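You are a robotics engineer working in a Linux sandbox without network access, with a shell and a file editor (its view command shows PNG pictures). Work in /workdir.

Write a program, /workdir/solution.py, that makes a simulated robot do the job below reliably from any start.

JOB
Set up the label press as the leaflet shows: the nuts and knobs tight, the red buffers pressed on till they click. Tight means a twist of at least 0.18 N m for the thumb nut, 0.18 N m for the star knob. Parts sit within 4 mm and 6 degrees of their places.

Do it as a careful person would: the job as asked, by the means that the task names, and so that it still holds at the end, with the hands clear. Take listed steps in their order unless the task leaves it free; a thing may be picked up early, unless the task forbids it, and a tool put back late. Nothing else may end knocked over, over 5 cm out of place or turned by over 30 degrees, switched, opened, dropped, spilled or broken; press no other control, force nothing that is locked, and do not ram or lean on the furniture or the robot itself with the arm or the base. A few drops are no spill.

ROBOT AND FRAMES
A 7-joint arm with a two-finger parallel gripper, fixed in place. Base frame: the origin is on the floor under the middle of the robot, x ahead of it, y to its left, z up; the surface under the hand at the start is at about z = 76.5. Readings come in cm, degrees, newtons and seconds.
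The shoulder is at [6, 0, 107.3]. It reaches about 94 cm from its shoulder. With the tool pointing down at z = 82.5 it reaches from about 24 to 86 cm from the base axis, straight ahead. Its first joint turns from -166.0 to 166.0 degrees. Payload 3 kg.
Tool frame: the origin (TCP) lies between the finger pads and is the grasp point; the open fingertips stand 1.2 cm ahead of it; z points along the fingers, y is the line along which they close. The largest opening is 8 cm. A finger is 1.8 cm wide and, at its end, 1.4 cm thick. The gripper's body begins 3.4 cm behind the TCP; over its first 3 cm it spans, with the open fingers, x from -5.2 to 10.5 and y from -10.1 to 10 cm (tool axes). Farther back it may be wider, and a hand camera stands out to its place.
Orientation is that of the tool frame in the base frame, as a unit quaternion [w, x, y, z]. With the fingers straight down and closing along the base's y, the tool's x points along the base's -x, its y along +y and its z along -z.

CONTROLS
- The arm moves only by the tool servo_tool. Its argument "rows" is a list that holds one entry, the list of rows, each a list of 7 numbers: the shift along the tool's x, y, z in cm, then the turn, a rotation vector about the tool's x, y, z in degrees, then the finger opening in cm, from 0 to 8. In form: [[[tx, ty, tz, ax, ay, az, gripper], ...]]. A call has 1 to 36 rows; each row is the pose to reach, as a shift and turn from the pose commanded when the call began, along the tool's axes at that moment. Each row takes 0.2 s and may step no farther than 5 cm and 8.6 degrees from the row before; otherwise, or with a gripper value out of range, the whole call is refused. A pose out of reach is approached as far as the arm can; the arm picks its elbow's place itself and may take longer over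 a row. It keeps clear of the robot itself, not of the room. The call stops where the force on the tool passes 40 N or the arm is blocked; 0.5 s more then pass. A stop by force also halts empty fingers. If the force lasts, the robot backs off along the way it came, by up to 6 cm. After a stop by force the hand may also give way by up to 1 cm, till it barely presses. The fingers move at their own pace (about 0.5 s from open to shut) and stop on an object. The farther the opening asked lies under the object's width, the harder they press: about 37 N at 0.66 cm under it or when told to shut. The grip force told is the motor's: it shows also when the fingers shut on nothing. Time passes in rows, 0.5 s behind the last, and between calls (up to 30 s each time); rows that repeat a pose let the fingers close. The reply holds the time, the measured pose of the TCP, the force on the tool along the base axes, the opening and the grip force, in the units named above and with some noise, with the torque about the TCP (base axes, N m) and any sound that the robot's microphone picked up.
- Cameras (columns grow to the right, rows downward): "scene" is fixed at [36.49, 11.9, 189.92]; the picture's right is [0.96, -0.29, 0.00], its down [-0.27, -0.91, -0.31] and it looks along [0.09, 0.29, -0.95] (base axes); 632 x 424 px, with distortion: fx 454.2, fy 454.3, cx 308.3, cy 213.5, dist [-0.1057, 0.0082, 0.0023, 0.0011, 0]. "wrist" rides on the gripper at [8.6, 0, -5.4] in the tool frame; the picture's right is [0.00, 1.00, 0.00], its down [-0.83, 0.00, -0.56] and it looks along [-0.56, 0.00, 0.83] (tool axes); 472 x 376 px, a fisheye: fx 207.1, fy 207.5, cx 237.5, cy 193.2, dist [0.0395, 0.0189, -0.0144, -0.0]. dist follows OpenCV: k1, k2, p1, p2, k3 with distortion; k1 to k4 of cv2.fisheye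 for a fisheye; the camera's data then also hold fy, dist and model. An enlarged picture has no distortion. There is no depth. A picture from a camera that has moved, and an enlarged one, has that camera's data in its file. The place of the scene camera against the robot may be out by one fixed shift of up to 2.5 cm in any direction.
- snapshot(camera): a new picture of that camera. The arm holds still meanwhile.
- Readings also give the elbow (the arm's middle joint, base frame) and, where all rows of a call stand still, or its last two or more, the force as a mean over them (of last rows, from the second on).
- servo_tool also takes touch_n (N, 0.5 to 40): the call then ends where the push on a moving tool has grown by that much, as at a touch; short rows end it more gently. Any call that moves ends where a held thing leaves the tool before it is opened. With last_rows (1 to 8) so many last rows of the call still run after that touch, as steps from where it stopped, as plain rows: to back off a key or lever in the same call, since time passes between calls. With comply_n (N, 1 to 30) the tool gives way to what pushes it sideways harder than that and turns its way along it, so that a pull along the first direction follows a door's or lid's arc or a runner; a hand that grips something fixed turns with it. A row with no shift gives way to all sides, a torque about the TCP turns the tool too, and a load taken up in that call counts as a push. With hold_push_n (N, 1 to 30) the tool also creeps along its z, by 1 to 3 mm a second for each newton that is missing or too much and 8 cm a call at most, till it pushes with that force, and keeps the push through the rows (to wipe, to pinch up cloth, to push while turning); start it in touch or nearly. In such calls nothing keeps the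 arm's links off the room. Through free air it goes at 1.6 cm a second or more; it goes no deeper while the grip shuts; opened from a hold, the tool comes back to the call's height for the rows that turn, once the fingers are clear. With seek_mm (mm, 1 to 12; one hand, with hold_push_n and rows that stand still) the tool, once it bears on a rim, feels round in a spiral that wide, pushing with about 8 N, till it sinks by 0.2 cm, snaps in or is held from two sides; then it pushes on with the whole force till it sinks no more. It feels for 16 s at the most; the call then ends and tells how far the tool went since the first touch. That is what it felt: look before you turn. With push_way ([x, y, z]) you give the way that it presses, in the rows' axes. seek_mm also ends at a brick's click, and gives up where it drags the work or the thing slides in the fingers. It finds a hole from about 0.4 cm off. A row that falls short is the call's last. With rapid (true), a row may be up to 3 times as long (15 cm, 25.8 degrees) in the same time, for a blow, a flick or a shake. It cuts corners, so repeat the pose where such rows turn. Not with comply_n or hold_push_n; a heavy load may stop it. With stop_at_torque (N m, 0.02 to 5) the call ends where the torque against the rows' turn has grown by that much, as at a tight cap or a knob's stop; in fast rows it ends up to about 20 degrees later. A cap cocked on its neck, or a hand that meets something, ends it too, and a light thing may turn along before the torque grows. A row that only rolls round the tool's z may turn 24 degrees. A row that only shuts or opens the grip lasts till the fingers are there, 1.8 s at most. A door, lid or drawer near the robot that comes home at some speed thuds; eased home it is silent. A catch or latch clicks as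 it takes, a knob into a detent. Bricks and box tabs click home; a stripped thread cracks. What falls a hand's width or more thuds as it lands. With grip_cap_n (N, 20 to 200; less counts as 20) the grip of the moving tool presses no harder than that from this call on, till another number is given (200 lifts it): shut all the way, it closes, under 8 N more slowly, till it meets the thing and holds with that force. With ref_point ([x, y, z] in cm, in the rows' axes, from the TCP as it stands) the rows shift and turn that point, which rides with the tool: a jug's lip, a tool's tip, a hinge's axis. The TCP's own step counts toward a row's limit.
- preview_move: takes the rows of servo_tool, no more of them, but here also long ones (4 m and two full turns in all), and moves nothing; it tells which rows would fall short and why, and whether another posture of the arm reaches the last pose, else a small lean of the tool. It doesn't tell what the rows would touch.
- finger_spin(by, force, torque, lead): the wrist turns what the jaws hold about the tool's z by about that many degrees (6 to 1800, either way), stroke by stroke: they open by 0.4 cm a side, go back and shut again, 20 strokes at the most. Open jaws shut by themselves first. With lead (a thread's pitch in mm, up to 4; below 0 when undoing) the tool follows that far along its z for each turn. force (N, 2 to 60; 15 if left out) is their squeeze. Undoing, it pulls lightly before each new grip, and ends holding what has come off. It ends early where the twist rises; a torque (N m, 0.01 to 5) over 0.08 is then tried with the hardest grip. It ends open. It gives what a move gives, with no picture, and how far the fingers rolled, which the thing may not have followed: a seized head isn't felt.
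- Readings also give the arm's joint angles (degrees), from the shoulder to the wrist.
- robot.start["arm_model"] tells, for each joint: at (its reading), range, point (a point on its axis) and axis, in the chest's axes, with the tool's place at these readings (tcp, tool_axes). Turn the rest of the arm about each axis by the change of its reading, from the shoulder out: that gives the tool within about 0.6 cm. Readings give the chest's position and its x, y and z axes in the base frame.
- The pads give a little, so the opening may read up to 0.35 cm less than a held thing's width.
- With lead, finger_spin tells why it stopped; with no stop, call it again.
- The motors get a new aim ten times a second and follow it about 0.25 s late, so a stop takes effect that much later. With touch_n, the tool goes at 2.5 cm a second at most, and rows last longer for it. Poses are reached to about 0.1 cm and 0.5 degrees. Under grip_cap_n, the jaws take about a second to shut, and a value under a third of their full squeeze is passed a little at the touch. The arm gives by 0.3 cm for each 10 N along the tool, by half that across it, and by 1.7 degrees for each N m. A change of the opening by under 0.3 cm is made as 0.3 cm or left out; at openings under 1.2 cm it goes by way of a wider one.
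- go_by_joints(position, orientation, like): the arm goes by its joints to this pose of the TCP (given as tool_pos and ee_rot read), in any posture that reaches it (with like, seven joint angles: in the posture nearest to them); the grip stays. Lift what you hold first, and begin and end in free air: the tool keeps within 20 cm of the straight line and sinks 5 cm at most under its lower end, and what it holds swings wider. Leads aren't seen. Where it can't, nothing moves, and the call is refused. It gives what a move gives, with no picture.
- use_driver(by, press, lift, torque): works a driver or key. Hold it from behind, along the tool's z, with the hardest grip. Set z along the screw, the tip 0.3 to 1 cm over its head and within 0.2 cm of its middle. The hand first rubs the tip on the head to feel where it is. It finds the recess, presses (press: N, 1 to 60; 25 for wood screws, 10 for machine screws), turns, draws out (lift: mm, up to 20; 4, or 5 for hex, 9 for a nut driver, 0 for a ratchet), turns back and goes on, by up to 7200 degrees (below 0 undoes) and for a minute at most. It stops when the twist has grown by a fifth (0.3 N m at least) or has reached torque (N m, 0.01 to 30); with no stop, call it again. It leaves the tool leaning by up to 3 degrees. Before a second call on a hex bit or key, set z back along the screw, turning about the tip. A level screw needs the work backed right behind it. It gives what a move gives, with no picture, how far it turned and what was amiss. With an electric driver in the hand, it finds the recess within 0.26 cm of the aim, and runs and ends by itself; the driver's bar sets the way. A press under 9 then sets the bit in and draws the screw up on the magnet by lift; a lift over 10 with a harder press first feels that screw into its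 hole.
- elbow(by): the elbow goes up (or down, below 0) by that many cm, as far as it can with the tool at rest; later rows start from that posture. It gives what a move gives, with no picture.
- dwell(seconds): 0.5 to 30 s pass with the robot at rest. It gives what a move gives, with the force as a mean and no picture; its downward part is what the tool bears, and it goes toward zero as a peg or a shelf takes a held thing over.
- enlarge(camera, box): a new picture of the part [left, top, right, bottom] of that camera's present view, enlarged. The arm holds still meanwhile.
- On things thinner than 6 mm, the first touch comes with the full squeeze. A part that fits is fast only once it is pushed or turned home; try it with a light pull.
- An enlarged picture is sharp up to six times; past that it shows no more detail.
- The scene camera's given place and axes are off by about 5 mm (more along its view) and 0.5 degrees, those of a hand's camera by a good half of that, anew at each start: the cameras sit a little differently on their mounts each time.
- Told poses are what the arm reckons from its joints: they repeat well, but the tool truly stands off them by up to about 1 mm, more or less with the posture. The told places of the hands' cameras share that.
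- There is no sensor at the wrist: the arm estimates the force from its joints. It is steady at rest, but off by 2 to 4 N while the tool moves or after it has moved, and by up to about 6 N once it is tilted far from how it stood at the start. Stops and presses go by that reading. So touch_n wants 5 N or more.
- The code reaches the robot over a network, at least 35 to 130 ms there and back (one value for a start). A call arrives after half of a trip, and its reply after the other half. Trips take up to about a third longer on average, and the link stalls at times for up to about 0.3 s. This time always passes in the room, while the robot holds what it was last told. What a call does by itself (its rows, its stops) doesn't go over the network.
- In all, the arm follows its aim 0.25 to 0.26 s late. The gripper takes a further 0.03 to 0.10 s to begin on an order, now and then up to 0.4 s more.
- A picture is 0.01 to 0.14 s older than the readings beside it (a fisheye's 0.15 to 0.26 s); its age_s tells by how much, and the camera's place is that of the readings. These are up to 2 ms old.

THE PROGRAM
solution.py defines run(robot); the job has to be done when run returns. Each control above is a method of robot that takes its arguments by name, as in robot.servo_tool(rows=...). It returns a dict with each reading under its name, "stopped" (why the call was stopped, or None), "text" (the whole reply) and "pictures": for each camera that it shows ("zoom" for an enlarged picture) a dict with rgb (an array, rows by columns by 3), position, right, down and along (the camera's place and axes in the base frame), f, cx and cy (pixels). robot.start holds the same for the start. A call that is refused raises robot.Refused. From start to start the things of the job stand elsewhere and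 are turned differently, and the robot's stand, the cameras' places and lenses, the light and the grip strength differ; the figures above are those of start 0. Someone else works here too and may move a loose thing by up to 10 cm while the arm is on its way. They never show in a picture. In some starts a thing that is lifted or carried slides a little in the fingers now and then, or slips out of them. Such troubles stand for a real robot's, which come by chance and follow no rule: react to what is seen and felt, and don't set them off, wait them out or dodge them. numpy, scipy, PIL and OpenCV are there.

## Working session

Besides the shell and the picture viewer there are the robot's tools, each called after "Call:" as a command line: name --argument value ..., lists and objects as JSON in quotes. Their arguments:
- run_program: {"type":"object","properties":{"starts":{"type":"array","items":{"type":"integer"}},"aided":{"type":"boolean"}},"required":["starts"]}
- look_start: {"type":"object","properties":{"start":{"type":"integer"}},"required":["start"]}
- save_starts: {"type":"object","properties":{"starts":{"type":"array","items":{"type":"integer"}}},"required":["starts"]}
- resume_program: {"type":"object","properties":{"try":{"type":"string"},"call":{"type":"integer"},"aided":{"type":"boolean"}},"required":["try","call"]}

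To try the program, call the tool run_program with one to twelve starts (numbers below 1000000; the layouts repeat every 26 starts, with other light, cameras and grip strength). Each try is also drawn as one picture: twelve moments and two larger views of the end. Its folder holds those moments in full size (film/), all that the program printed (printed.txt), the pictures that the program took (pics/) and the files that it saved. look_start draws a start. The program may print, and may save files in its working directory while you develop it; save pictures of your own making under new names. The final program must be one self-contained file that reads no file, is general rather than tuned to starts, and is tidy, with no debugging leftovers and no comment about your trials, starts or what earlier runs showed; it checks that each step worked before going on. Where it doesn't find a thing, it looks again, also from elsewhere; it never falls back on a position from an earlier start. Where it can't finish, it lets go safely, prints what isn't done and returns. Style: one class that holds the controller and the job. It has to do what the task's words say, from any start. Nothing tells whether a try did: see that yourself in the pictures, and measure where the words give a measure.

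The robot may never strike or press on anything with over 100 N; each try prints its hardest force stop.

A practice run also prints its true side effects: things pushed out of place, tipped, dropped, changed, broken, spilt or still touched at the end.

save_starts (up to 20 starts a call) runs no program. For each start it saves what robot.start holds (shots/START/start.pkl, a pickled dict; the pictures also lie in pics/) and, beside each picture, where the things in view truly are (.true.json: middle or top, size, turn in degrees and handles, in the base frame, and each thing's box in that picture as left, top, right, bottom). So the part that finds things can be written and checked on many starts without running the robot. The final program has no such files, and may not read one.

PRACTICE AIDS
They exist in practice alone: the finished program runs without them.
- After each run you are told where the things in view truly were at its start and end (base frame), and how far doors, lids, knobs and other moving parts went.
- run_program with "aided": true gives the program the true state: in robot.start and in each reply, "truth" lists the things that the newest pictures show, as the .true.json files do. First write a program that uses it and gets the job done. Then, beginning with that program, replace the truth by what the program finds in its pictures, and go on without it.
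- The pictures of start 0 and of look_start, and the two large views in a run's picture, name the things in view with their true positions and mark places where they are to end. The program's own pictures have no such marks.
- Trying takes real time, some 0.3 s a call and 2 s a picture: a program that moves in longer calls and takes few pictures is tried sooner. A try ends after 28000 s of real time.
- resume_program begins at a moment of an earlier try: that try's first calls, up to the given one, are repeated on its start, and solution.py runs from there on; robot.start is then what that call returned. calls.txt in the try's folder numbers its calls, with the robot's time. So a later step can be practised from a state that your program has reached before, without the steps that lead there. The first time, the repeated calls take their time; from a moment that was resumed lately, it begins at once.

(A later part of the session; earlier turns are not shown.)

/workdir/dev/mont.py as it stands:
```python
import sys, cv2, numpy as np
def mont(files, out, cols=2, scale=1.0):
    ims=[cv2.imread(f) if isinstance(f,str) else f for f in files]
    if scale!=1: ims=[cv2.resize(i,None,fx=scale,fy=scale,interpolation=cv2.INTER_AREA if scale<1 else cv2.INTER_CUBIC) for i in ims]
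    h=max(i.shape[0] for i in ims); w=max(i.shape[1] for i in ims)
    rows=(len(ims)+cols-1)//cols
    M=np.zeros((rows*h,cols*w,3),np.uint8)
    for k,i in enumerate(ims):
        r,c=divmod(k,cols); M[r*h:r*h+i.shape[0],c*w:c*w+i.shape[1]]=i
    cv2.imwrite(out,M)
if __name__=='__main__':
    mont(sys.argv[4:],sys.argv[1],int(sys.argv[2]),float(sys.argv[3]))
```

```bash
cd /workdir; cat src/c_vision.py; cat dev/hooks.py dev/build.py dev/x4.py dev/util.py
```

```text
# ---------------------------------------------------------------- finding things
# A colour is log red/green, log blue/green and log green, each against the table's.

PALETTE = {
    "table": [(0, 0, 0), (0.02, -0.03, -0.3), (0.02, -0.05, -0.6)],
    "board": [(-0.09, -0.07, 0.8), (-0.06, -0.13, 0.3)],
    "white": [(-0.2, 0.22, 1.05), (-0.15, 0.15, 0.6)],
    "grey": [(-0.19, 0.2, 0), (-0.19, 0.22, -0.7), (-0.13, 0.15, -1.4)],
    "teal": [(-0.7, 0.17, 0.2), (-0.8, 0.1, -0.6), (-0.5, 0.1, -1.2)],
    "yellow": [(0, -1.1, 0.8), (0, -0.5, 0.8), (0.13, -0.7, -0.2)],
    "wood": [(0.06, -0.2, 0.7), (0.16, -0.33, 0.1), (0.22, -0.4, -0.6)],
    "red": [(0.7, 0, -0.3), (0.9, 0, -1.2)],
    "blue": [(-0.85, 0.7, 0.1), (-0.1, 0.55, -1.5)],
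    "brown": [(0.12, -0.04, -0.55), (0.25, -0.15, -1.0), (0.3, -0.1, -1.6)],
    "green": [(-1.0, -0.55, -0.4), (-0.45, -0.3, -0.9)],
}
SHADE_WEIGHTS = np.array([1.0, 1.0, 0.22])
SHADES = np.vstack(list(PALETTE.values())) * SHADE_WEIGHTS
SHADE_NAMES = np.array([name for name, shades in PALETTE.items() for _ in shades])
TABLE_ON_WHITE = np.array([0.18, -0.2, -0.6])


def log_colours(rgb):
    red, green, blue = np.moveaxis(np.log(rgb + 8.0), -1, 0)
    return np.stack([red - green, blue - green, green], -1)


def top_view(view, middle, half, cell, table_colour):
    """The picture laid on a level plane round a point, with each cell's nearest shade."""
    ticks = np.arange(-half, half, cell)
    x, y = np.meshgrid(middle[0] + ticks, middle[1] + ticks)
    pixels = project(view, np.stack([x, y, np.full(x.shape, middle[2])], -1))
    top = Record(view=view, eye=view.T[:3, 3], corner=np.array([x[0, 0], y[0, 0]]), z=middle[2], cell=cell,
                 size=x.shape, seen=in_picture(view, pixels))
    top.seen &= ~shadow(top, view.hand, np.eye(4))
    colours = log_colours(sample(cv2.GaussianBlur(view.rgb.astype(np.float32), (0, 0), 0.6), pixels)) - table_colour
    bare = top.seen & (np.hypot(colours[..., 0], colours[..., 1]) < 0.05)
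    if bare.sum() > 0.03 * top.seen.sum():
        colours[..., 2] -= np.median(colours[bare, 2])
    top.shades = ((colours * SHADE_WEIGHTS) @ SHADES.T - (SHADES ** 2).sum(1) / 2).argmax(-1)
    return top


def coloured(top, colours):
    return np.isin(SHADE_NAMES, colours)[top.shades] & top.seen


def cells(top, points):
    """Where points appear in a top view."""
    scale = (top.eye[2] - top.z) / np.maximum(top.eye[2] - points[..., 2:], 0.2)
    return (top.eye[:2] + (points[..., :2] - top.eye[:2]) * scale - top.corner) / top.cell


def shadow(top, solids, T):
    return paint(top.size, [cells(top, apply(T, s.corners)) for s in solids]) > 0


def in_view(top, thing):
    """Whether all of a thing would show in a top view."""
    at = np.rint(cells(top, apply(thing.T, thing.part.corners))).astype(int)
    return bool(((at > 5) & (at < top.size[0] - 5)).all() and grown(top, ~top.seen, 0.5)[at[:, 1], at[:, 0]].sum() == 0)


def grown(top, mask, margin):
    return cv2.dilate(mask.astype(np.uint8), disk(margin / top.cell)) > 0


def slide(grid, solids, T, reach, rim):
    """Shifts a pose to where its outline holds the highest scores and a rim round it the lowest."""
    outlines = [cells(grid, apply(T, s.corners)) for s in solids]
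    rim, reach = int(rim / grid.cell) + 1, int(reach / grid.cell) + 1
    low = np.floor(np.vstack(outlines).min(0)) - rim
    size = (np.vstack(outlines).max(0) - low + rim + 2).astype(int).clip(1, 400)
    inside = paint(size[::-1], [o - low for o in outlines])
    template = (1.5 * inside - 0.5 * cv2.dilate(inside, disk(rim))).astype(np.float32)
    patch = cv2.warpAffine(grid.score, np.column_stack([np.eye(2), reach - low]), (size + 2 * reach).tolist(),
                           flags=cv2.INTER_NEAREST)
    _, best, _, at = cv2.minMaxLoc(cv2.matchTemplate(patch, template, cv2.TM_CCORR))
    out = T.copy()
    out[:2, 3] += (np.array(at) - reach) * grid.cell * (grid.eye[2] - T[2, 3]) / (grid.eye[2] - grid.z)
    return best / max(np.abs(template).sum(), 1), out


def score_grid(top, part, taken):
    """How well each cell suits a thing's colours, in cells as coarse as its size allows."""
    score = np.where(coloured(top, part.colours), np.where(taken, 0.2, 1.0), -1.0 * top.seen).astype(np.float32)
    factor = int(np.clip(np.sqrt(np.prod(np.sort(part.size)[1:])) / 22, top.cell, 0.5) / top.cell)
    return Record(eye=top.eye, z=top.z, cell=top.cell * factor, corner=top.corner + top.cell * (factor - 1) / 2,
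                  score=cv2.resize(score, None, fx=1 / factor, fy=1 / factor, interpolation=cv2.INTER_AREA))


def matches(grid, part, rest, seed, level):
    """The few poses near a seed at which a thing's outline fits the scores best, with their merits."""
    height = level + apply(rest.T, part.middle)[2]
    x, y = grid.eye[:2] + (seed - grid.eye[:2]) * (grid.eye[2] - height) / (grid.eye[2] - grid.z)
    length, solids = part.size.max(), part.shape.solids
    step, rim = np.clip(120 / length, 9, 18), max(0.3, 0.04 * length)
    found = [slide(grid, solids, upright(x, y, level, yaw) @ rest.T, 0.4 * length, rim)
             for yaw in np.arange(0, max(rest.period, 1), step)]
    peaks = [m for i, m in enumerate(found) if m[0] >= max(0.2, found[i - 1][0], found[(i + 1) % len(found)][0])]
    out = []
    for _, T in sorted(peaks, key=lambda m: -m[0])[:4]:
        turns = step * np.linspace(-0.5, 0.5, 5) if rest.period else [0]
        out.append(max((slide(grid, solids, about(apply(T, part.middle), turn * Z) @ T, 0.5 + 0.1 * length, rim)
                        for turn in turns), key=lambda m: m[0]))
    return [m for m in out if m[0] > max(o[0] for o in out) - 0.12]


def seeds(top, part, taken):
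    """Places at which to try a thing: the middles of the patches of its colour, several in a large patch."""
    mask = (coloured(top, part.key) & ~taken).astype(np.uint8)
    mask = cv2.morphologyEx(cv2.morphologyEx(mask, cv2.MORPH_OPEN, disk(0.2 / top.cell)), cv2.MORPH_CLOSE, disk(3))
    count, patches = cv2.connectedComponents(mask)
    thin, middling, long = np.sort(part.size)
    for k in range(1, count):
        points = top.corner + np.argwhere(patches == k)[:, ::-1] * top.cell
        area, extent = len(points) * top.cell ** 2, np.ptp(points, axis=0) + top.cell
        if area > max(0.2 * thin * long, 0.12 * middling * long) and extent.max() < 25 + 1.5 * long:
            tile = ((points - points.min(0)) / extent * np.ceil(extent / (1.5 * long))).astype(int) @ (1000, 1)
            yield from (points[tile == t].mean(0) for t in np.unique(tile) if (tile == t).mean() > 0.03)


def find_board(top):
    """The pose in which the board's outline fits a top view best, but for a half turn."""
    grid = score_grid(top, BOARD, np.zeros(top.size, bool))
    middle = top.corner + top.cell * top.size[0] / 2
    return max((slide(grid, BOARD.solids[:1], upright(*middle, top.z, yaw), top.cell * top.size[0] / 2 - 20, 2)
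                for yaw in range(0, 180, 3)), key=lambda m: m[0])


def find_leaflet(top, board):
    """Fits the leaflet to the white foot that faces the board from behind."""
    grid = score_grid(top, LEAFLET, shadow(top, BOARD.solids, board))
    foot = brick(span(21), (0, 3), (0, 0.1)).solids
    _, T = max((slide(grid, foot, board @ upright(0, 26, -BOARD_THICKNESS, yaw), 16, 3) for yaw in range(-40, 41, 2)),
               key=lambda m: m[0])
    return fit([top.view], LEAFLET.shape, T, (2, 2, 0, 0, 0, 4), (1.5, 1.0, 0.6, 0.4, 0.2))


def off_table(top):
    """The cells beyond the table's edges."""
    ground = cv2.morphologyEx(coloured(top, ["table", "board"]).astype(np.uint8), cv2.MORPH_OPEN, disk(0.5 / top.cell))
    if not ground.any():
        return np.ones(top.size, bool)
    return ~grown(top, paint(top.size, [cv2.findNonZero(ground)[:, 0]]), 1.0)


def judge(top, thing, taken, screens, spread=(0.5, 0.5, 0, 0, 0, 8)):
    """Fits a thing to the edges and rates it from 0 to 1 by them and by its colours."""
    fitted = fit([top.view], thing.part.shape, thing.T, spread, (0.4, 0.25, 0.15, 0.1), screens=screens)
    cover = shadow(top, thing.part.shape.solids, fitted.T)
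    mine = coloured(top, thing.part.colours) & ~taken
    rim = grown(top, cover, 0.7) & ~grown(top, cover, 0.25)
    filled = mine[cover].sum() / max((cover & ~taken & top.seen).sum(), 0.6 * cover.sum(), 1)
    spilt = (mine & coloured(top, thing.part.key) | ~top.seen)[rim].sum() / max(rim.sum(), 1)
    quality = fitted.support ** 0.4 * filled * (1 - spilt) ** 2
    return Record(part=thing.part, T=fitted.T, quality=float(quality), cover=cover, fixed=False)


def recognise(top, parts, taken, levels_at, screens):
    """The things of these kinds in a top view, outside the cells that are taken by known things."""
    taken, things = taken.copy(), []

    def accept(tries, least):
        for thing in sorted(tries, key=lambda t: -t.quality ** 4 * t.cover.sum()):
            if thing.quality > least and taken[thing.cover].mean() < 0.45:
                things.append(thing)
                taken[grown(top, thing.cover, 0.25)] = True

    doubtful = []
    for fallen, part in itertools.product((False, True), parts):
        rests = part.rests[1:] if fallen else part.rests[:1]
        tries, places = [], list(seeds(top, part, taken)) if rests else []
        grid = score_grid(top, part, taken) if places else None
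        for seed, rest in itertools.product(places, rests):
            for level in levels_at(seed, 4.0):
                tries += [judge(top, Record(part=part, T=T), taken, screens)
                          for merit, T in matches(grid, part, rest, seed, level)
                          if merit > 0.35 and level in levels_at(apply(T, part.middle)[:2], 0.0)]
        for thing in tries:
            thing.quality -= 0.08 * fallen
        accept(tries, 0.8)
        doubtful += tries
    accept(doubtful, 0.5)
    return things


# ======== development hooks
import pickle, base64, traceback, time as _time, sys as _s
_fit = fit
_LOG = dict(n=0, last=None)
def _draw(view, items, screens=()):
    im = np.ascontiguousarray(view.rgb[:, :, ::-1])
    for item, T in items:
        e = find_edges(view, item, T, 0.01, [*view.hand, *screens])
        if len(e.index):
            for p in project(view, apply(T, e.points)):
                cv2.circle(im, (int(p[0] * 16), int(p[1] * 16)), 12, (255, 0, 255), -1, cv2.LINE_AA, 4)
    return im
def _slim(v):
    return {k: x for k, x in vars(v).items() if k != "light"}
def fit(views, item, T, *a, **k):
    out = _fit(views, item, T, *a, **k)
    who = _s._getframe(1).f_code.co_name
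    if who not in ("judge", "study_board", "<genexpr>", "<listcomp>") and views:
        name = next((n for n, p in PARTS.items() if p.shape is item), "x")
        tag = "f%03d_%s_%s" % (_LOG["n"], who, name)
        cv2.imwrite(tag + ".jpg", _draw(views[-1], [(item, out.T)], k.get("screens", a[3] if len(a) > 3 else ())))
        pickle.dump(dict(views=[_slim(v) for v in views], name=name, T=T, a=a, k=k, out=out, tool=_LOG["job"].tool), open(tag + ".pkl", "wb"))
    return out
class _Counter:
    def __init__(s, robot): s._r = robot
    def __getattr__(s, n):
        x = getattr(s._r, n)
        if n in ("start", "Refused"): return x
        def call(**k):
            _LOG["n"] += 1
            r = x(**k)
            open("log.txt", "a").write("%d %s %s -> %s\n" % (_LOG["n"], n, {a: (len(b[0]) if a == "rows" else b) for a, b in k.items()}, " | ".join(l for l in r.get("text", "").split("\n") if not l.startswith(("chest", "elbow")))[:900]))
            if r.get("truth"): _LOG["truth"] = r["truth"]
            return r
        return call
def _pack(job):
    d = {k: v for k, v in vars(job).items() if k not in ("robot", "reply", "things", "board", "held", "tool")}
    def one(t): return {**{k: v for k, v in vars(t).items() if k not in ("cover",)}, "part": t.part.name}
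    d["things"] = [one(t) for t in job.things]
    d["held"] = one(job.held) if job.held else None
    d["ground"] = None if job.ground is None else cv2.convexHull(cv2.findNonZero(job.ground.astype(np.uint8)))[:, 0]
    d["n"] = _LOG["n"]
    return d
def _unpack(job, d):
    kinds = {**PARTS, "board": BOARD, "stand": STAND, "leaflet": LEAFLET}
    d = dict(d); _LOG["n"] = d.pop("n")
    def one(t): return Record(**{**t, "part": kinds[t["part"]]})
    vars(job).update(d)
    job.things = [one(t) for t in d["things"]]
    job.held = one(d["held"]) if d["held"] else None
    job.ground = None if d["ground"] is None else paint(MAP_SIZE, [d["ground"].astype(float)]) > 0
    job.board = job.things[0]
class DevPress(LabelPress):
    def save(self, tag):
        pickle.dump(_pack(self), open("state_%03d_%s.pkl" % (_LOG["n"], tag), "wb"))
    def install(self, name, *a):
        print("STEP", self.done, name, "t", self.reply["time"], "call", _LOG["n"], "cpu %.0f" % _time.process_time())
        self.save("step%d" % self.done)
        return super().install(name, *a)
    def recover(self):
        self.save("recover")
        return super().recover()
    def enlarge(self, *a):
        _LOG["view"] = super().enlarge(*a)
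        return _LOG["view"]
    def scan(self, point, *a, **k):
        before = _pack(self); t = _time.process_time(); _LOG["view"] = None
        out = super().scan(point, *a, **k)
        v = _LOG["view"]
        if v is None: print("   no view for scan"); return out
        cv2.imwrite("f%03d_scan.jpg" % _LOG["n"], _draw(v, [(t.part.shape, t.T) for t in self.things if not t.fixed]))
        pickle.dump(dict(view=_slim(v), before=before, point=point, cpu=_time.process_time() - t), open("f%03d_scan.pkl" % _LOG["n"], "wb"))
        return out
_print = print
def print(*a, **k):
    if "file" not in k:
        _print(*a, file=open("out.txt", "a"))
        if not str(a[0]).startswith(("Setback", "Not done", "The label")): return
    _print(*a, **k)
def run(robot):
    real = robot
    if STATE:
        d = pickle.loads(base64.b64decode(STATE))
        start = dict(robot.start); start["pictures"] = {"wrist": d.pop("wrist")}
        robot = _Counter(robot); robot.start = start
        if "ee_rot" not in start: start.update(real.dwell(seconds=0.5), pictures=start["pictures"])
        job = DevPress(robot); _LOG["job"] = job; _unpack(job, d); job.read(start)
    else:
        job = DevPress(_Counter(robot)); _LOG["job"] = job
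    try:
        experiment(job) if "experiment" in globals() else job.work()
    finally:
        job.save("end")
def probe(job, goal):
    pass
"""build.py [final] | [state.pkl] [experiment.py]"""
import sys,pickle,base64,re,numpy as np
src=''.join(open(f'/workdir/src/{n}.py').read() for n in ('a_geo','b_models','c_vision','d_job'))
a=sys.argv[1:]
hooks=open('/workdir/dev/hooks.py').read()
if a and a[0]=='final':
    out=''.join(l for l in src.splitlines(True) if not l.rstrip().endswith('# dev'))
else:
    state=None
    if a and a[0].endswith('.pkl'):
        d=pickle.load(open(a.pop(0),'rb')); w=dict(pickle.load(open('/workdir/shots/0/start.pkl','rb'))['pictures']['wrist']); w['rgb']=np.zeros((4,4,3),np.uint8); d['wrist']=w
        state=base64.b64encode(pickle.dumps(d)).decode(); print('resume at call',d['n'])
    out=src+hooks+f'\nSTATE = {state!r}\n'+(open(a[0]).read() if a else '')
open('/workdir/solution.py','w').write(out)
open('/workdir/dev/lib.py','w').write(src+'\nimport pickle\n_LOG={}\n'+hooks[hooks.index('def _pack'):hooks.index('class DevPress')])
compile(out,'solution','exec')
def probe(job, goal):
    r = job.reply; name = job.held.part.name
    if name != "knob" and _LOG["n"] % 3: return
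    job.robot.snapshot(camera="wrist")
    ts = [t for t in _LOG["truth"] if name in t["name"] and np.linalg.norm(np.array(t["centre"][:2]) - goal[:2, 3]) < 2]
    print(name, job.done, "hand %.0f" % hand_yaw(job.tool), [(t["yaw"], t["foot_top_z"][0]) for t in ts], "w", r["width"], "tq", r["torque"][2], "F", r["force"], r["stopped"] and r["stopped"][:50], file=open("probe.txt", "a"))
_firm = DevPress.stands_firm
def _sf(job, goal):
    ok = _firm(job, goal)
    if job.held.part.name == "knob":
        job.set_fingers(4.2); seat = goal @ inverse(job.held.inside)
        job.move(about(goal[:3, 3], (170 - wrist_of(seat)[1]) * Z) @ seat); job.set_fingers(0.0)
        for k in range(3):
            a = job.tool
            job.follow([about(goal[:3, 3], -t * Z) @ a for t in range(3, 70, 3)], stop_at_torque=0.25)
            print("stop_at_torque: rolled %.0f" % wrap(hand_yaw(a) - hand_yaw(job.tool)), file=open("probe.txt", "a")); probe(job, goal)
        job._n = getattr(job, "_n", 0) + 1
        return ok or job._n % 2 == 0
    return ok
DevPress.stands_firm = _sf
import sys,pickle,json,glob,time
sys.path.insert(0,'/workdir/dev')
from mont import mont
import cv2, numpy as np
def drawfit(view,items,scale=1,colour=(255,0,255),screens=()):
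    import solution as S
    im=np.ascontiguousarray(view.rgb[:,:,::-1])
    if scale!=1: im=cv2.resize(im,None,fx=scale,fy=scale,interpolation=cv2.INTER_CUBIC)
    for item,T in items:
        e=S.find_edges(view,item,T,0.01,[*view.hand,*screens])
        if len(e.index):
            for p in S.project(view,S.apply(T,e.points)):
                cv2.circle(im,(int(round(((p[0]+.5)*scale-.5)*16)),int(round(((p[1]+.5)*scale-.5)*16))),10,colour,-1,cv2.LINE_AA,4)
    return im
def truth(s):
    import solution as S
    th={}
    for c in ('scene','wrist'):
        for t in json.load(open(f'/workdir/shots/{s%26}/pics/000_{c}.true.json'))['things']: th[(t['name'],tuple(t['centre']))]=t
    out=[]
    for (n,c),t in th.items():
        k=n.split()[-1]
        out.append((k,S.upright(c[0],c[1],74.38,t['yaw']),t))
    return out
def hullmask(view,solids,T):
    import solution as S
    m=np.zeros(view.rgb.shape[:2],np.uint8)
    for s in solids:
        w=S.apply(T,s.corners)
        if S.apply(S.inverse(view.T),w)[:,2].min()<1: continue
        cv2.fillConvexPoly(m,cv2.convexHull((S.project(view,w)*16).astype(np.int32)),1,shift=4)
    return m
def loadview(v):
    import lib as S
    v=S.Record(**v); v.light=cv2.GaussianBlur(v.rgb.astype(np.float32)**S.GAMMA,(0,0),0.7); return v
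def loadjob(path):
    import lib as S
    class R: start=pickle.load(open('/workdir/shots/0/start.pkl','rb'))
    job=S.LabelPress(R); S._unpack(job,pickle.load(open(path,'rb'))); return job
```

```bash
cd /workdir; sed -n 500,530p src/d_job.py; ls runs | tail -20; for s in 6 12; do echo == $s; cut -c1-220 runs/016_start$s/out.txt | grep -v "^   \(over\|lowered\|in hand\|width\)" | head -120; done
```

```text
    def boxed_in(self, part, goal):
        """The loose things that would be hard to take with a part at its goal."""
        loose, placed = [t for t in self.things if not t.fixed and t.part.grips], [Record(part=part, T=goal)]
        near = [t for t in loose if t.quality > 0.7 and np.linalg.norm(middle_of(t) - goal[:3, 3]) < 24]
        return [t for t in near if self.ease(t, [o for o in loose if o is not t], placed)
                > max(8, self.ease(t, [o for o in loose if o is not t]) + 2)]

    # ------------------------------------------------------------ handling

    def holding(self):
        return self.held is not None and self.reply["width"] > self.held.hold.width - 0.7

    def held_pose(self):
        return self.tool @ self.held.inside

    def pick(self, thing, grasp):
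        """Takes a thing up, after a last look from just above it."""
        part, inside = thing.part, inverse(grasp.T) @ thing.T
        self.opening = grasp.opening
        self.travel(raised(grasp.T, corners_of(thing)[:, 2].max() + 3.0 - grasp.T[2, 3]))
        seen = fit([self.close_up(corners_of(thing))], part.shape, thing.T, (0.2, 0.2, 0, 0, 0, 3),
                   (0.3, 0.2, 0.1, 0.06), screens=self.screens(middle_of(thing), 10, thing))
        print("  pick", part.name, "support %.2f" % seen.support, seen.change.round(2)[[0, 1, 5]], "tilt %.0f" % hand_lean(grasp.T), "roll %.0f" % wrist_of(grasp.T)[1], "w", grasp.hold.width, "cost %.1f" % grasp.cost)  # dev
        if seen.support < 0.45:
            raise RuntimeError(f"the {part.name} is not where it was")
        thing.T = seen.T
        goal = thing.T @ inverse(inside)
        above = raised(goal, self.tool[2, 3] - goal[2, 3] - 0.6)
        self.shunned.append(goal)
        if not self.follow([above] + between(above, goal, 0.5) + [goal] * 2, touch_n=10):
011_start10
012_start1
013_start0
013_start1
013_start12
013_start5
013_start7
013_start9
014_start1
014_start5
014_start7
015_start1
015_start5
015_start7
016_start0
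016_start12
016_start15
016_start3
016_start6
016_start9
== 6
board [41.63 34.57 76.44] support 0.82
leaflet [ 9.9 29.4] support 0.85
[('screen', 0.93), ('arm', 0.93), ('clamp', 0.83), ('knob', 0.86), ('buffer', 0.84), ('knob', 0.84), ('platen', 0.93), ('squeegee', 0.84), ('block', 0.75), ('pot', 0.76), ('strap', 0.92), ('buffer', 0.79), ('peg', 0.98),
STEP 0 block t 54.6 call 33 cpu 14
  pick block support 0.82 [ 0.07 -0.05 -0.31] tilt 0 roll -81 w 6.2 cost 0.0
   placed support 0.93 [-0.03 -0.04  0.01] [ 0.1 -0.1  0.2]
STEP 1 block t 98.3 call 51 cpu 20
  shifting block
  pick block support 0.94 [-0.14 -0.09 -0.01] tilt 25 roll 26 w 2.2 cost 13.1
   straightened [-15.5, -29.5, -1.8, 148.1, -1.0, 61.3, -16.8] None
STEP 1 block t 148.4 call 68 cpu 25
  pick block support 0.02 [0.01 0.05 0.33] tilt 0 roll 15 w 6.2 cost 0.5
Setback: the block is not where it was
STEP 1 block t 165.7 call 75 cpu 30
  pick block support 0.96 [ 0.01  0.03 -0.08] tilt 0 roll 16 w 6.2 cost 0.0
   placed support 0.92 [ 0.02  0.08 -0.02] [ 0.1 -0.2 -0.2]
STEP 2 arm t 201.4 call 92 cpu 33
  pick arm support 0.82 [-0.01  0.04  0.11] tilt 0 roll 62 w 2.3 cost 0.8
   stopped: stopped in row 3: it sank and bears again, or is held from two sides; the commanded pose is now the measured one 231.2
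   seek: gap 0.03 off [-0.24  0.12] F [-0.3, -0.3, -0.1] []
   placed support 0.93 [-0.17  0.09  0.01] [ 0.4 -0.1  0.3]
STEP 3 strap t 236.2 call 110 cpu 37
  pick strap support 1.00 [0.   0.01 0.04] tilt 0 roll 74 w 6.2 cost 0.7
   stopped: stopped in row 3: it sank and bears again, or is held from two sides; the commanded pose is now the measured one 263.8
   seek: gap 0.20 off [-0.16  0.01] F [1.2, -0.7, -0.2] []
   placed support 0.94 [0.04 0.01 0.06] [0.  0.  0.1]
STEP 4 strap t 267.7 call 128 cpu 42
  pick strap support 1.00 [-0.05  0.04 -0.  ] tilt 0 roll 41 w 2.2 cost 1.9
   placed support 0.97 [ 0.02 -0.04  0.07] [-0.3  0.5  0.1]
STEP 5 nut t 298.5 call 145 cpu 47
  shifting nut
  pick nut support 0.79 [-0.01 -0.    0.  ] tilt 10 roll -0 w 2.55 cost 2.3
STEP 5 nut t 334.0 call 158 cpu 53
  pick nut support 0.84 [-0.07 -0.05 -0.02] tilt 0 roll 175 w 2.55 cost 0.2
   rolled: gap 0.46 off [ 0.03 -0.01] F [-3.4, -2.3, 5.5]
   pulled: rise 0.00 F [0.1, 0.4, -4.7]
   spin: gap 0.22 off [ 0.04 -0.16] ['fingers rolled: 1000.0', 'strokes: 7'] 437.6
   spin: gap -0.08 off [ 0.13 -0.08] ['fingers rolled: 902.0', 'strokes: 9', 'stopped: the twist at the wrist rose to the torque asked for'] 512.5
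   firm [2.38, 2.46, 2.54, 2.54, 2.46, 2.38, 2.42, 2.5, 2.54, 2.5, 2.42]
   placed support 0.89 [ 0.06  0.03 -0.02] [ -0.5   0.2 -91.9]
STEP 6 nut t 534.8 call 200 cpu 61
  pick nut support 0.81 [-0.07 -0.01 -0.  ] tilt 0 roll 119 w 2.55 cost 6.1
   rolled: gap 0.45 off [0.04 0.04] F [-2.8, -3.7, 5.9]
   pulled: rise 0.00 F [-0.3, -0.4, -5.1]
   spin: gap 0.25 off [ 0.17 -0.12] ['fingers rolled: 1000.0', 'strokes: 7'] 636.5
   spin: gap -0.01 off [ 0.08 -0.18] ['fingers rolled: 805.0', 'strokes: 8', 'stopped: the twist at the wrist rose to the torque asked for'] 702.0
   firm [2.46, 2.42, 2.42, 2.42, 2.42, 2.42, 2.42, 2.42, 2.42, 2.42, 2.46, 2.5]
   placed support 0.94 [ 0.05  0.07 -0.02] [ -0.8  -0.3 -99.1]
STEP 7 platen t 728.8 call 243 cpu 67
  pick platen support 1.00 [-0.05  0.    0.01] tilt 0 roll 77 w 5.6 cost 2.5
   placed support 1.00 [ 0.02 -0.03  0.  ] [ 0.  -0.3 -0.1]
STEP 8 buffer t 755.8 call 260 cpu 69
  pick buffer support 0.94 [0.05 0.03 0.  ] tilt 0 roll -3 w 1.6 cost 0.2
   stopped: stopped in row 3: it sank and bears again, or is held from two sides; the commanded pose is now the measured one 787.5
   seek: gap -0.04 off [0.17 0.01] F [0.8, 0.8, 1.6] ['heard: snap']
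   placed support 1.00 [0.06 0.03 0.03] [-0.  -0.2  0. ]
STEP 9 buffer t 792.2 call 278 cpu 75
  pick buffer support 0.98 [-0.02 -0.07 -0.  ] tilt 0 roll 153 w 1.6 cost 0.2
   stopped: stopped in row 3: it sank and bears again, or is held from two sides; the commanded pose is now the measured one 820.5
   seek: gap -0.13 off [-0.03 -0.03] F [-1.7, -0.5, -0.6] ['heard: snap']
   placed support 1.00 [-0.03 -0.02  0.03] [0.  0.1 0.2]
STEP 10 peg t 824.9 call 296 cpu 78
  pick peg support 0.94 [-0.06  0.09  0.  ] tilt 0 roll 94 w 1.5 cost 0.0
   stopped: stopped in row 3: it sank and bears again, or is held from two sides; the commanded pose is now the measured one 861.3
   seek: gap -0.04 off [0.01 0.27] F [0.8, 0.2, 0.4] []
   placed support 0.92 [ 0.03  0.09 -0.  ] [ 0.6  0.  -0.1]
STEP 11 peg t 866.6 call 314 cpu 85
  pick peg support 0.94 [0.01 0.07 0.  ] tilt 0 roll 39 w 1.5 cost 0.0
   stopped: stopped in row 3: it sank and bears again, or is held from two sides; the commanded pose is now the measured one 895.7
   seek: gap -0.07 off [0.06 0.15] F [-0.3, 0.0, -0.4] []
   placed support 0.89 [0.   0.05 0.01] [ 0.3 -0.1  0. ]
STEP 12 screen t 900.6 call 332 cpu 89
  remeasured support 0.88 [ 0.02  0.   -0.   -0.01 -0.   -0.4 ]
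  pick screen support 0.96 [0.03 0.02 0.01] tilt 0 roll 71 w 2.2 cost 1.5
   placed support 0.93 [-0.05  0.04  0.02] [-0.2  0.2 -0.1]
STEP 13 clamp t 940.0 call 353 cpu 93
  remeasured support 0.84 [-0.01 -0.01 -0.01  0.01 -0.    0.1 ]
  pick clamp support 0.97 [-0.01  0.07 -0.05] tilt 0 roll 16 w 2.0 cost 0.7
   stopped: stopped in row 3: it sank and bears again, or is held from two sides; the commanded pose is now the measured one 975.4
   seek: gap 0.00 off [0.08 0.07] F [0.7, 0.6, -0.2] []
   placed support 0.96 [ 0.02  0.07 -0.01] [ 0.  -0.2  0.1]
STEP 14 knob t 979.9 call 375 cpu 95
  remeasured support 0.82 [-0.    0.   -0.01 -0.07 -0.    0.05]
  pick knob support 0.89 [-0.13  0.01 -0.33] tilt 0 roll 174 w 2.8 cost 0.1
   rolled: gap 0.53 off [ 0.01 -0.12] F [0.6, -3.3, 6.9]
   pulled: rise 0.01 F [3.3, -0.6, -1.9]
   spin: gap 0.30 off [-0.04 -0.25] ['fingers rolled: 950.0', 'strokes: 6'] 1093.2
   spin: gap 0.02 off [-0.02 -0.21] ['fingers rolled: 900.0', 'strokes: 6'] 1153.2
   miss [ 0.   0.  -0.1] [  0.  -1. -24.] [114.2, 80.6, -80.6, 121.0, 86.6, 77.5, 119.1] ; short by 0.0 cm and 5.0 degrees)
joints allow a turn about the tool's z of: [0.0, -330.0]
chest position: [-0.01, 0.01, 107.31]
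chest axes: [[1.0, 0.0002, 0.0], [-0.0002, 1.0, 0.0], [0.0, 0.0, 1.0]]
Setback: the arm did not get where it was sent
   miss [27.4  7.7 -6.7] [  0.  -1. -85.] [115.3, 84.5, -84.7, 121.4, 87.9, 82.9, 119.0] shoulder); short by 2.4 cm and 7.0 degrees)
joints allow a turn about the tool's z of: [0.0, -330.0]
chest position: [0.0, 0.01, 107.31]
chest axes: [[1.0, 0.0, 0.0], [0.0, 1.0, 0.0], [0.0, 0.0, 1.0]]
Setback: the arm did not get where it was sent
   miss [25.9 13.5 -6.8] [  0.  -1. -85.] [115.3, 84.4, -84.7, 121.4, 87.9, 82.9, 119.0] shoulder); short by 2.4 cm and 7.0 degrees)
joints allow a turn about the tool's z of: [0.0, -330.0]
chest position: [0.0, 0.01, 107.31]
chest axes: [[1.0, 0.0, 0.0], [0.0, 1.0, 0.0], [0.0, 0.0, 1.0]]
Setback: the arm did not get where it was sent
   miss [19.9 20.4 -6.9] [  0.  -1. -55.] [115.3, 84.4, -84.8, 121.5, 87.8, 83.0, 119.0] shoulder); short by 3.6 cm and 7.0 degrees)
joints allow a turn about the tool's z of: [0.0, -330.0]
chest position: [0.0, 0.01, 107.31]
chest axes: [[1.0, 0.0, 0.0], [0.0, 1.0, 0.0], [0.0, 0.0, 1.0]]
Setback: the arm did not get where it was sent
   miss [29.2  1.  -6.8] [  0.  -1. -85.] [115.3, 84.4, -84.8, 121.5, 87.8, 83.0, 119.0] shoulder); short by 2.4 cm and 7.0 degrees)
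joints allow a turn about the tool's z of: [0.0, -330.0]
chest position: [0.0, 0.01, 107.31]
chest axes: [[1.0, 0.0, 0.0], [0.0, 1.0, 0.0], [0.0, 0.0, 1.0]]
Setback: the arm did not get where it was sent
   miss [24.8 15.4 -6.9] [  0.  -1. -55.] [115.3, 84.4, -84.8, 121.5, 87.8, 83.0, 119.0] shoulder); short by 3.6 cm and 7.0 degrees)
joints allow a turn about the tool's z of: [0.0, -330.0]
chest position: [0.0, 0.01, 107.31]
chest axes: [[1.0, 0.0, 0.0], [0.0, 1.0, 0.0], [0.0, 0.0, 1.0]]
Setback: the arm did not get where it was sent
   miss [-29.    8.5  -7.2] [   0.   -0. -145.] [115.3, 84.4, -84.8, 121.5, 87.8, 83.0, 119.0] shoulder); short by 1.5 cm and 7.0 degrees)
joints allow a turn about the tool's z of: [0.0, -330.0]
== 12
board [45.02 38.27 76.42] support 0.80
leaflet [-2.1 23.1] support 0.56
[('screen', 0.93), ('arm', 0.92), ('clamp', 0.88), ('nut', 0.83), ('buffer', 0.76), ('block', 0.77), ('block', 0.82), ('platen', 0.92), ('peg', 0.94), ('buffer', 0.78), ('strap', 0.87), ('strap', 0.92), ('peg', 0.85), ('
STEP 0 block t 59.0 call 36 cpu 16
  pick block support 0.91 [ 0.09 -0.03  0.26] tilt 0 roll -88 w 6.2 cost 0.0
   placed support 0.90 [-0.01 -0.01 -0.  ] [ 0.1 -0.   0.1]
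STEP 1 block t 103.6 call 54 cpu 22
  pick block support 0.94 [ 0.02  0.06 -0.19] tilt 10 roll 43 w 6.2 cost 2.3
   seek: gap 0.07 off [0.12 0.06] F [6.3, 5.7, -0.4] []
   placed support 0.89 [0.09 0.08 0.03] [ 0.  -0.2  0.5]
STEP 2 arm t 155.1 call 72 cpu 25
  pick arm support 0.72 [ 0.03  0.   -0.02] tilt 0 roll 60 w 2.3 cost 0.8
   placed support 0.86 [0.01 0.01 0.05] [-0.   0.3  0.1]
STEP 3 strap t 188.2 call 89 cpu 29
  pick strap support 1.00 [ 0.04  0.11 -0.08] tilt 0 roll 80 w 6.2 cost 0.7
   placed support 0.97 [ 0.01 -0.01  0.09] [ 0.1 -0.1  0.2]
STEP 4 strap t 222.6 call 106 cpu 35
  pick strap support 0.90 [-0.03  0.07  0.03] tilt 0 roll 145 w 2.2 cost 2.2
   placed support 0.96 [0.03 0.08 0.08] [0.5 0.  0.2]
STEP 5 nut t 254.2 call 123 cpu 38
  pick nut support 0.97 [-0.12 -0.   -0.  ] tilt 0 roll 179 w 2.55 cost 0.2
   rolled: gap 0.58 off [0.04 0.12] F [-0.1, 3.4, 4.1]
   pulled: rise 0.00 F [3.3, 5.6, -4.1]
   spin: gap 0.35 off [-0.04 -0.11] ['fingers rolled: 940.0', 'strokes: 6'] 369.3
   spin: gap 0.21 off [ 0.06 -0.01] ['fingers rolled: 890.0', 'strokes: 6'] 428.9
   firm [2.52, 2.52, 2.52, 2.52, 2.52, 2.48, 2.38, 2.35, 2.35, 2.35, 2.35]
   placed support 0.90 [ 0.02  0.14 -0.01] [ -0.4  -0.4 -90.5]
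STEP 6 nut t 458.6 call 167 cpu 47
  pick nut support 0.92 [ 0.14  0.07 -0.  ] tilt 0 roll -0 w 2.55 cost 0.2
   rolled: gap 0.62 off [ 0.02 -0.08] F [0.1, -1.9, 5.4]
   pulled: rise 0.00 F [1.3, 0.4, -3.6]
   spin: gap 0.29 off [-0.04  0.01] ['fingers rolled: 930.0', 'strokes: 6'] 558.4
   spin: gap -0.01 off [-0.04  0.09] ['fingers rolled: 900.0', 'strokes: 6'] 618.0
   firm [2.52, 2.52, 2.52, 2.52, 2.52, 2.52, 2.45, 2.38, 2.35, 2.35, 2.35]
   placed support 0.97 [ 0.07 -0.09 -0.02] [ -0.1   0.5 -90.6]
STEP 7 platen t 649.5 call 209 cpu 51
  pick platen support 1.00 [ 0.11 -0.02 -0.02] tilt 0 roll -57 w 5.6 cost 1.0
   placed support 1.00 [-0.06 -0.03  0.03] [ 0.1  0.3 -0.1]
STEP 8 buffer t 682.8 call 226 cpu 55
  pick buffer support 0.97 [-0.04  0.03 -0.  ] tilt 0 roll 84 w 1.6 cost 0.2
   stopped: stopped in row 3: it sank and bears again, or is held from two sides; the commanded pose is now the measured one 719.0
   seek: gap -0.02 off [0.02 0.14] F [-0.1, -0.7, 3.0] ['heard: snap']
   placed support 1.00 [0.03 0.01 0.02] [0.2 0.1 0.1]
STEP 9 buffer t 723.7 call 244 cpu 63
  pick buffer support 0.99 [ 0.09  0.06 -0.  ] tilt 0 roll 16 w 1.6 cost 0.2
   stopped: stopped in row 3: it sank and bears again, or is held from two sides; the commanded pose is now the measured one 755.0
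   seek: gap -0.00 off [ 0.06 -0.02] F [0.9, 1.2, 0.5] ['heard: snap']
   placed support 1.00 [ 0.01 -0.03  0.02] [ 0.1 -0.   0. ]
STEP 10 peg t 759.8 call 262 cpu 65
  pick peg support 0.93 [-0.05  0.06 -0.  ] tilt 0 roll 130 w 1.5 cost 0.0
   stopped: stopped in row 3: it sank and bears again, or is held from two sides; the commanded pose is now the measured one 793.8
   seek: gap -0.04 off [-0.05  0.14] F [-0.1, 0.3, 1.0] []
   placed support 0.99 [ 0.03  0.1  -0.01] [0.8 0.2 0.6]
STEP 11 peg t 798.9 call 280 cpu 71
  pick peg support 0.93 [ 0.1   0.13 -0.  ] tilt 0 roll 0 w 1.5 cost 0.0
   stopped: stopped in row 3: it sank and bears again, or is held from two sides; the commanded pose is now the measured one 830.1
   seek: gap -0.06 off [0.12 0.13] F [1.1, 0.8, 0.2] []
   placed support 0.89 [ 0.02  0.09 -0.01] [ 0.7 -0.1 -0. ]
STEP 12 screen t 835.5 call 298 cpu 74
  remeasured support 0.85 [-0.01 -0.   -0.01 -0.    0.   -0.21]
  pick screen support 0.97 [ 0.13  0.03 -0.05] tilt 0 roll -91 w 2.0 cost 6.6
   placed support 0.97 [0.06 0.08 0.06] [ 0.4 -0.3 -0.1]
STEP 13 clamp t 883.3 call 319 cpu 81
  remeasured support 0.81 [ 0.01  0.05 -0.01 -0.01  0.   -0.08]
  pick clamp support 0.94 [-0.    0.02 -0.05] tilt 0 roll 67 w 2.0 cost 0.7
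   placed support 0.99 [-0.05 -0.04  0.02] [ 0.1 -0.4  0. ]
STEP 14 knob t 921.1 call 340 cpu 82
  remeasured support 0.74 [ 0.   -0.04 -0.01 -0.02 -0.    0.04]
  pick knob support 0.00 [0. 0. 0.] tilt 0 roll 186 w 2.8 cost 0.1
Setback: the knob is not where it was
STEP 14 knob t 940.1 call 351 cpu 85
  remeasured support 0.77 [ 0.02  0.02 -0.01 -0.02 -0.01  0.06]
  pick knob support 0.92 [-0.06  0.12 -0.08] tilt 0 roll 103 w 2.8 cost 0.1
   rolled: gap 0.54 off [-0.07 -0.11] F [0.0, -0.5, 4.5]
   pulled: rise 0.01 F [3.9, -1.1, -2.0]
   spin: gap 0.44 off [ 0.01 -0.07] ['fingers rolled: 950.0', 'strokes: 6'] 1053.2
   spin: gap 0.19 off [-0.09 -0.  ] ['fingers rolled: 890.0', 'strokes: 6'] 1113.1
   firm [2.99, 2.99, 2.99, 2.99, 2.99, 2.99, 2.99, 2.99, 2.99, 2.99, 2.99, 2.99, 3.03, 2.99, 2.92]
   stopped: stopped in row 2: the torque grew by the amount asked; the commanded pose is now the measured one 1152.7
   stopped: stopped in row 2: the torque grew by the amount asked; the commanded pose is now the measured one 1153.8
   stopped: stopped in row 2: the torque grew by the amount asked; the commanded pose is now the measured one 1154.9
   placed support 0.34 [-0.02  0.1   0.  ] [ 0.2 -0.1  1.5]
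STEP 15 knob t 1159.6 call 421 cpu 89
  remeasured support 0.78 [ 0.02  0.02 -0.01 -0.03  0.   -0.16]
  shifting knob
  pick knob support 0.79 [ 0.1  -0.12  0.4 ] tilt 10 roll -77 w 2.8 cost 1.2
STEP 15 knob t 1200.5 call 439 cpu 92
  remeasured support 0.82 [-0.02  0.   -0.   -0.01  0.    0.04]
  pick knob support 0.87 [-0.09  0.05  0.04] tilt 0 roll 148 w 2.8 cost 0.1
   stopped: stopped in row 3: the force on the tool passed its limit at 40 N (the readings are from after the stop); the commanded pose is now the measured one 1230.0
   miss [-0.1 -0.   0. ] [-0. -0.  0.] [-1.1, 43.7, 50.5, 114.7, -49.5, 45.1, -134.6] 001, 0.0, 1.0]]
stops so far: 1, the hardest at 40 N
stopped in row 3: the force on the tool passed its limit at 40 N (the readings are from after the stop); the commanded pose is now the measured one
Setback: the arm did not get where it was sent
STEP 15 knob t 1242.2 call 461 cpu 94
  remeasured support 0.78 [-0.03  0.03 -0.01 -0.03  0.    0.2 ]
  pick knob support 0.68 [-0.07 -0.05  2.92] tilt 0 roll 154 w 2.8 cost 0.1
   rolled: gap 0.62 off [ 0.05 -0.06] F [0.3, -2.0, 5.8]
   pulled: rise 0.01 F [1.3, -0.3, -2.9]
   spin: gap 0.44 off [-0.03 -0.11] ['stops so far: 1, the hardest at 40 N', 'fingers rolled: 950.0', 'strokes: 6'] 1339.5
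   spin: gap 0.30 off [-0.03 -0.14] ['stops so far: 1, the hardest at 40 N', 'fingers rolled: 900.0', 'strokes: 6'] 1399.6
   miss [-0.1 -0.  -0.2] [  1.   0. -28.] [114.7, 79.7, -79.0, 111.8, 85.0, 75.4, 118.7] joints allow a turn about the tool's z of: [0.0, -330.0]
chest position: [-0.0, -0.0, 107.3]
chest axes: [[1.0, 0.0002, 0.0], [-0.0002, 1.0, 0.0], [0.0, 0.0, 1.0]]
stops so far: 1, the hardest at 40 N
Setback: the arm did not get where it was sent
   miss [20.6  6.  -6.6] [  1.   0. -96.] [115.6, 81.5, -82.4, 112.1, 85.6, 79.1, 118.7] grees)
joints allow a turn about the tool's z of: [0.0, -330.0]
chest position: [0.01, -0.0, 107.3]
chest axes: [[1.0, 0.0, 0.0], [0.0, 1.0, 0.0], [0.0, 0.0, 1.0]]
stops so far: 1, the hardest at 40 N
Setback: the arm did not get where it was sent
   miss [22.2  0.2 -6.6] [  1.   0. -96.] [115.6, 81.4, -82.4, 112.1, 85.6, 79.1, 118.7] grees)
joints allow a turn about the tool's z of: [0.0, -330.0]
chest position: [0.01, -0.0, 107.3]
chest axes: [[1.0, 0.0, 0.0], [0.0, 1.0, 0.0], [0.0, 0.0, 1.0]]
stops so far: 1, the hardest at 40 N
Setback: the arm did not get where it was sent
   miss [14.9 15.5 -6.7] [  1.   0. -66.] [115.6, 81.4, -82.4, 112.1, 85.6, 79.1, 118.7] grees)
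joints allow a turn about the tool's z of: [0.0, -330.0]
```

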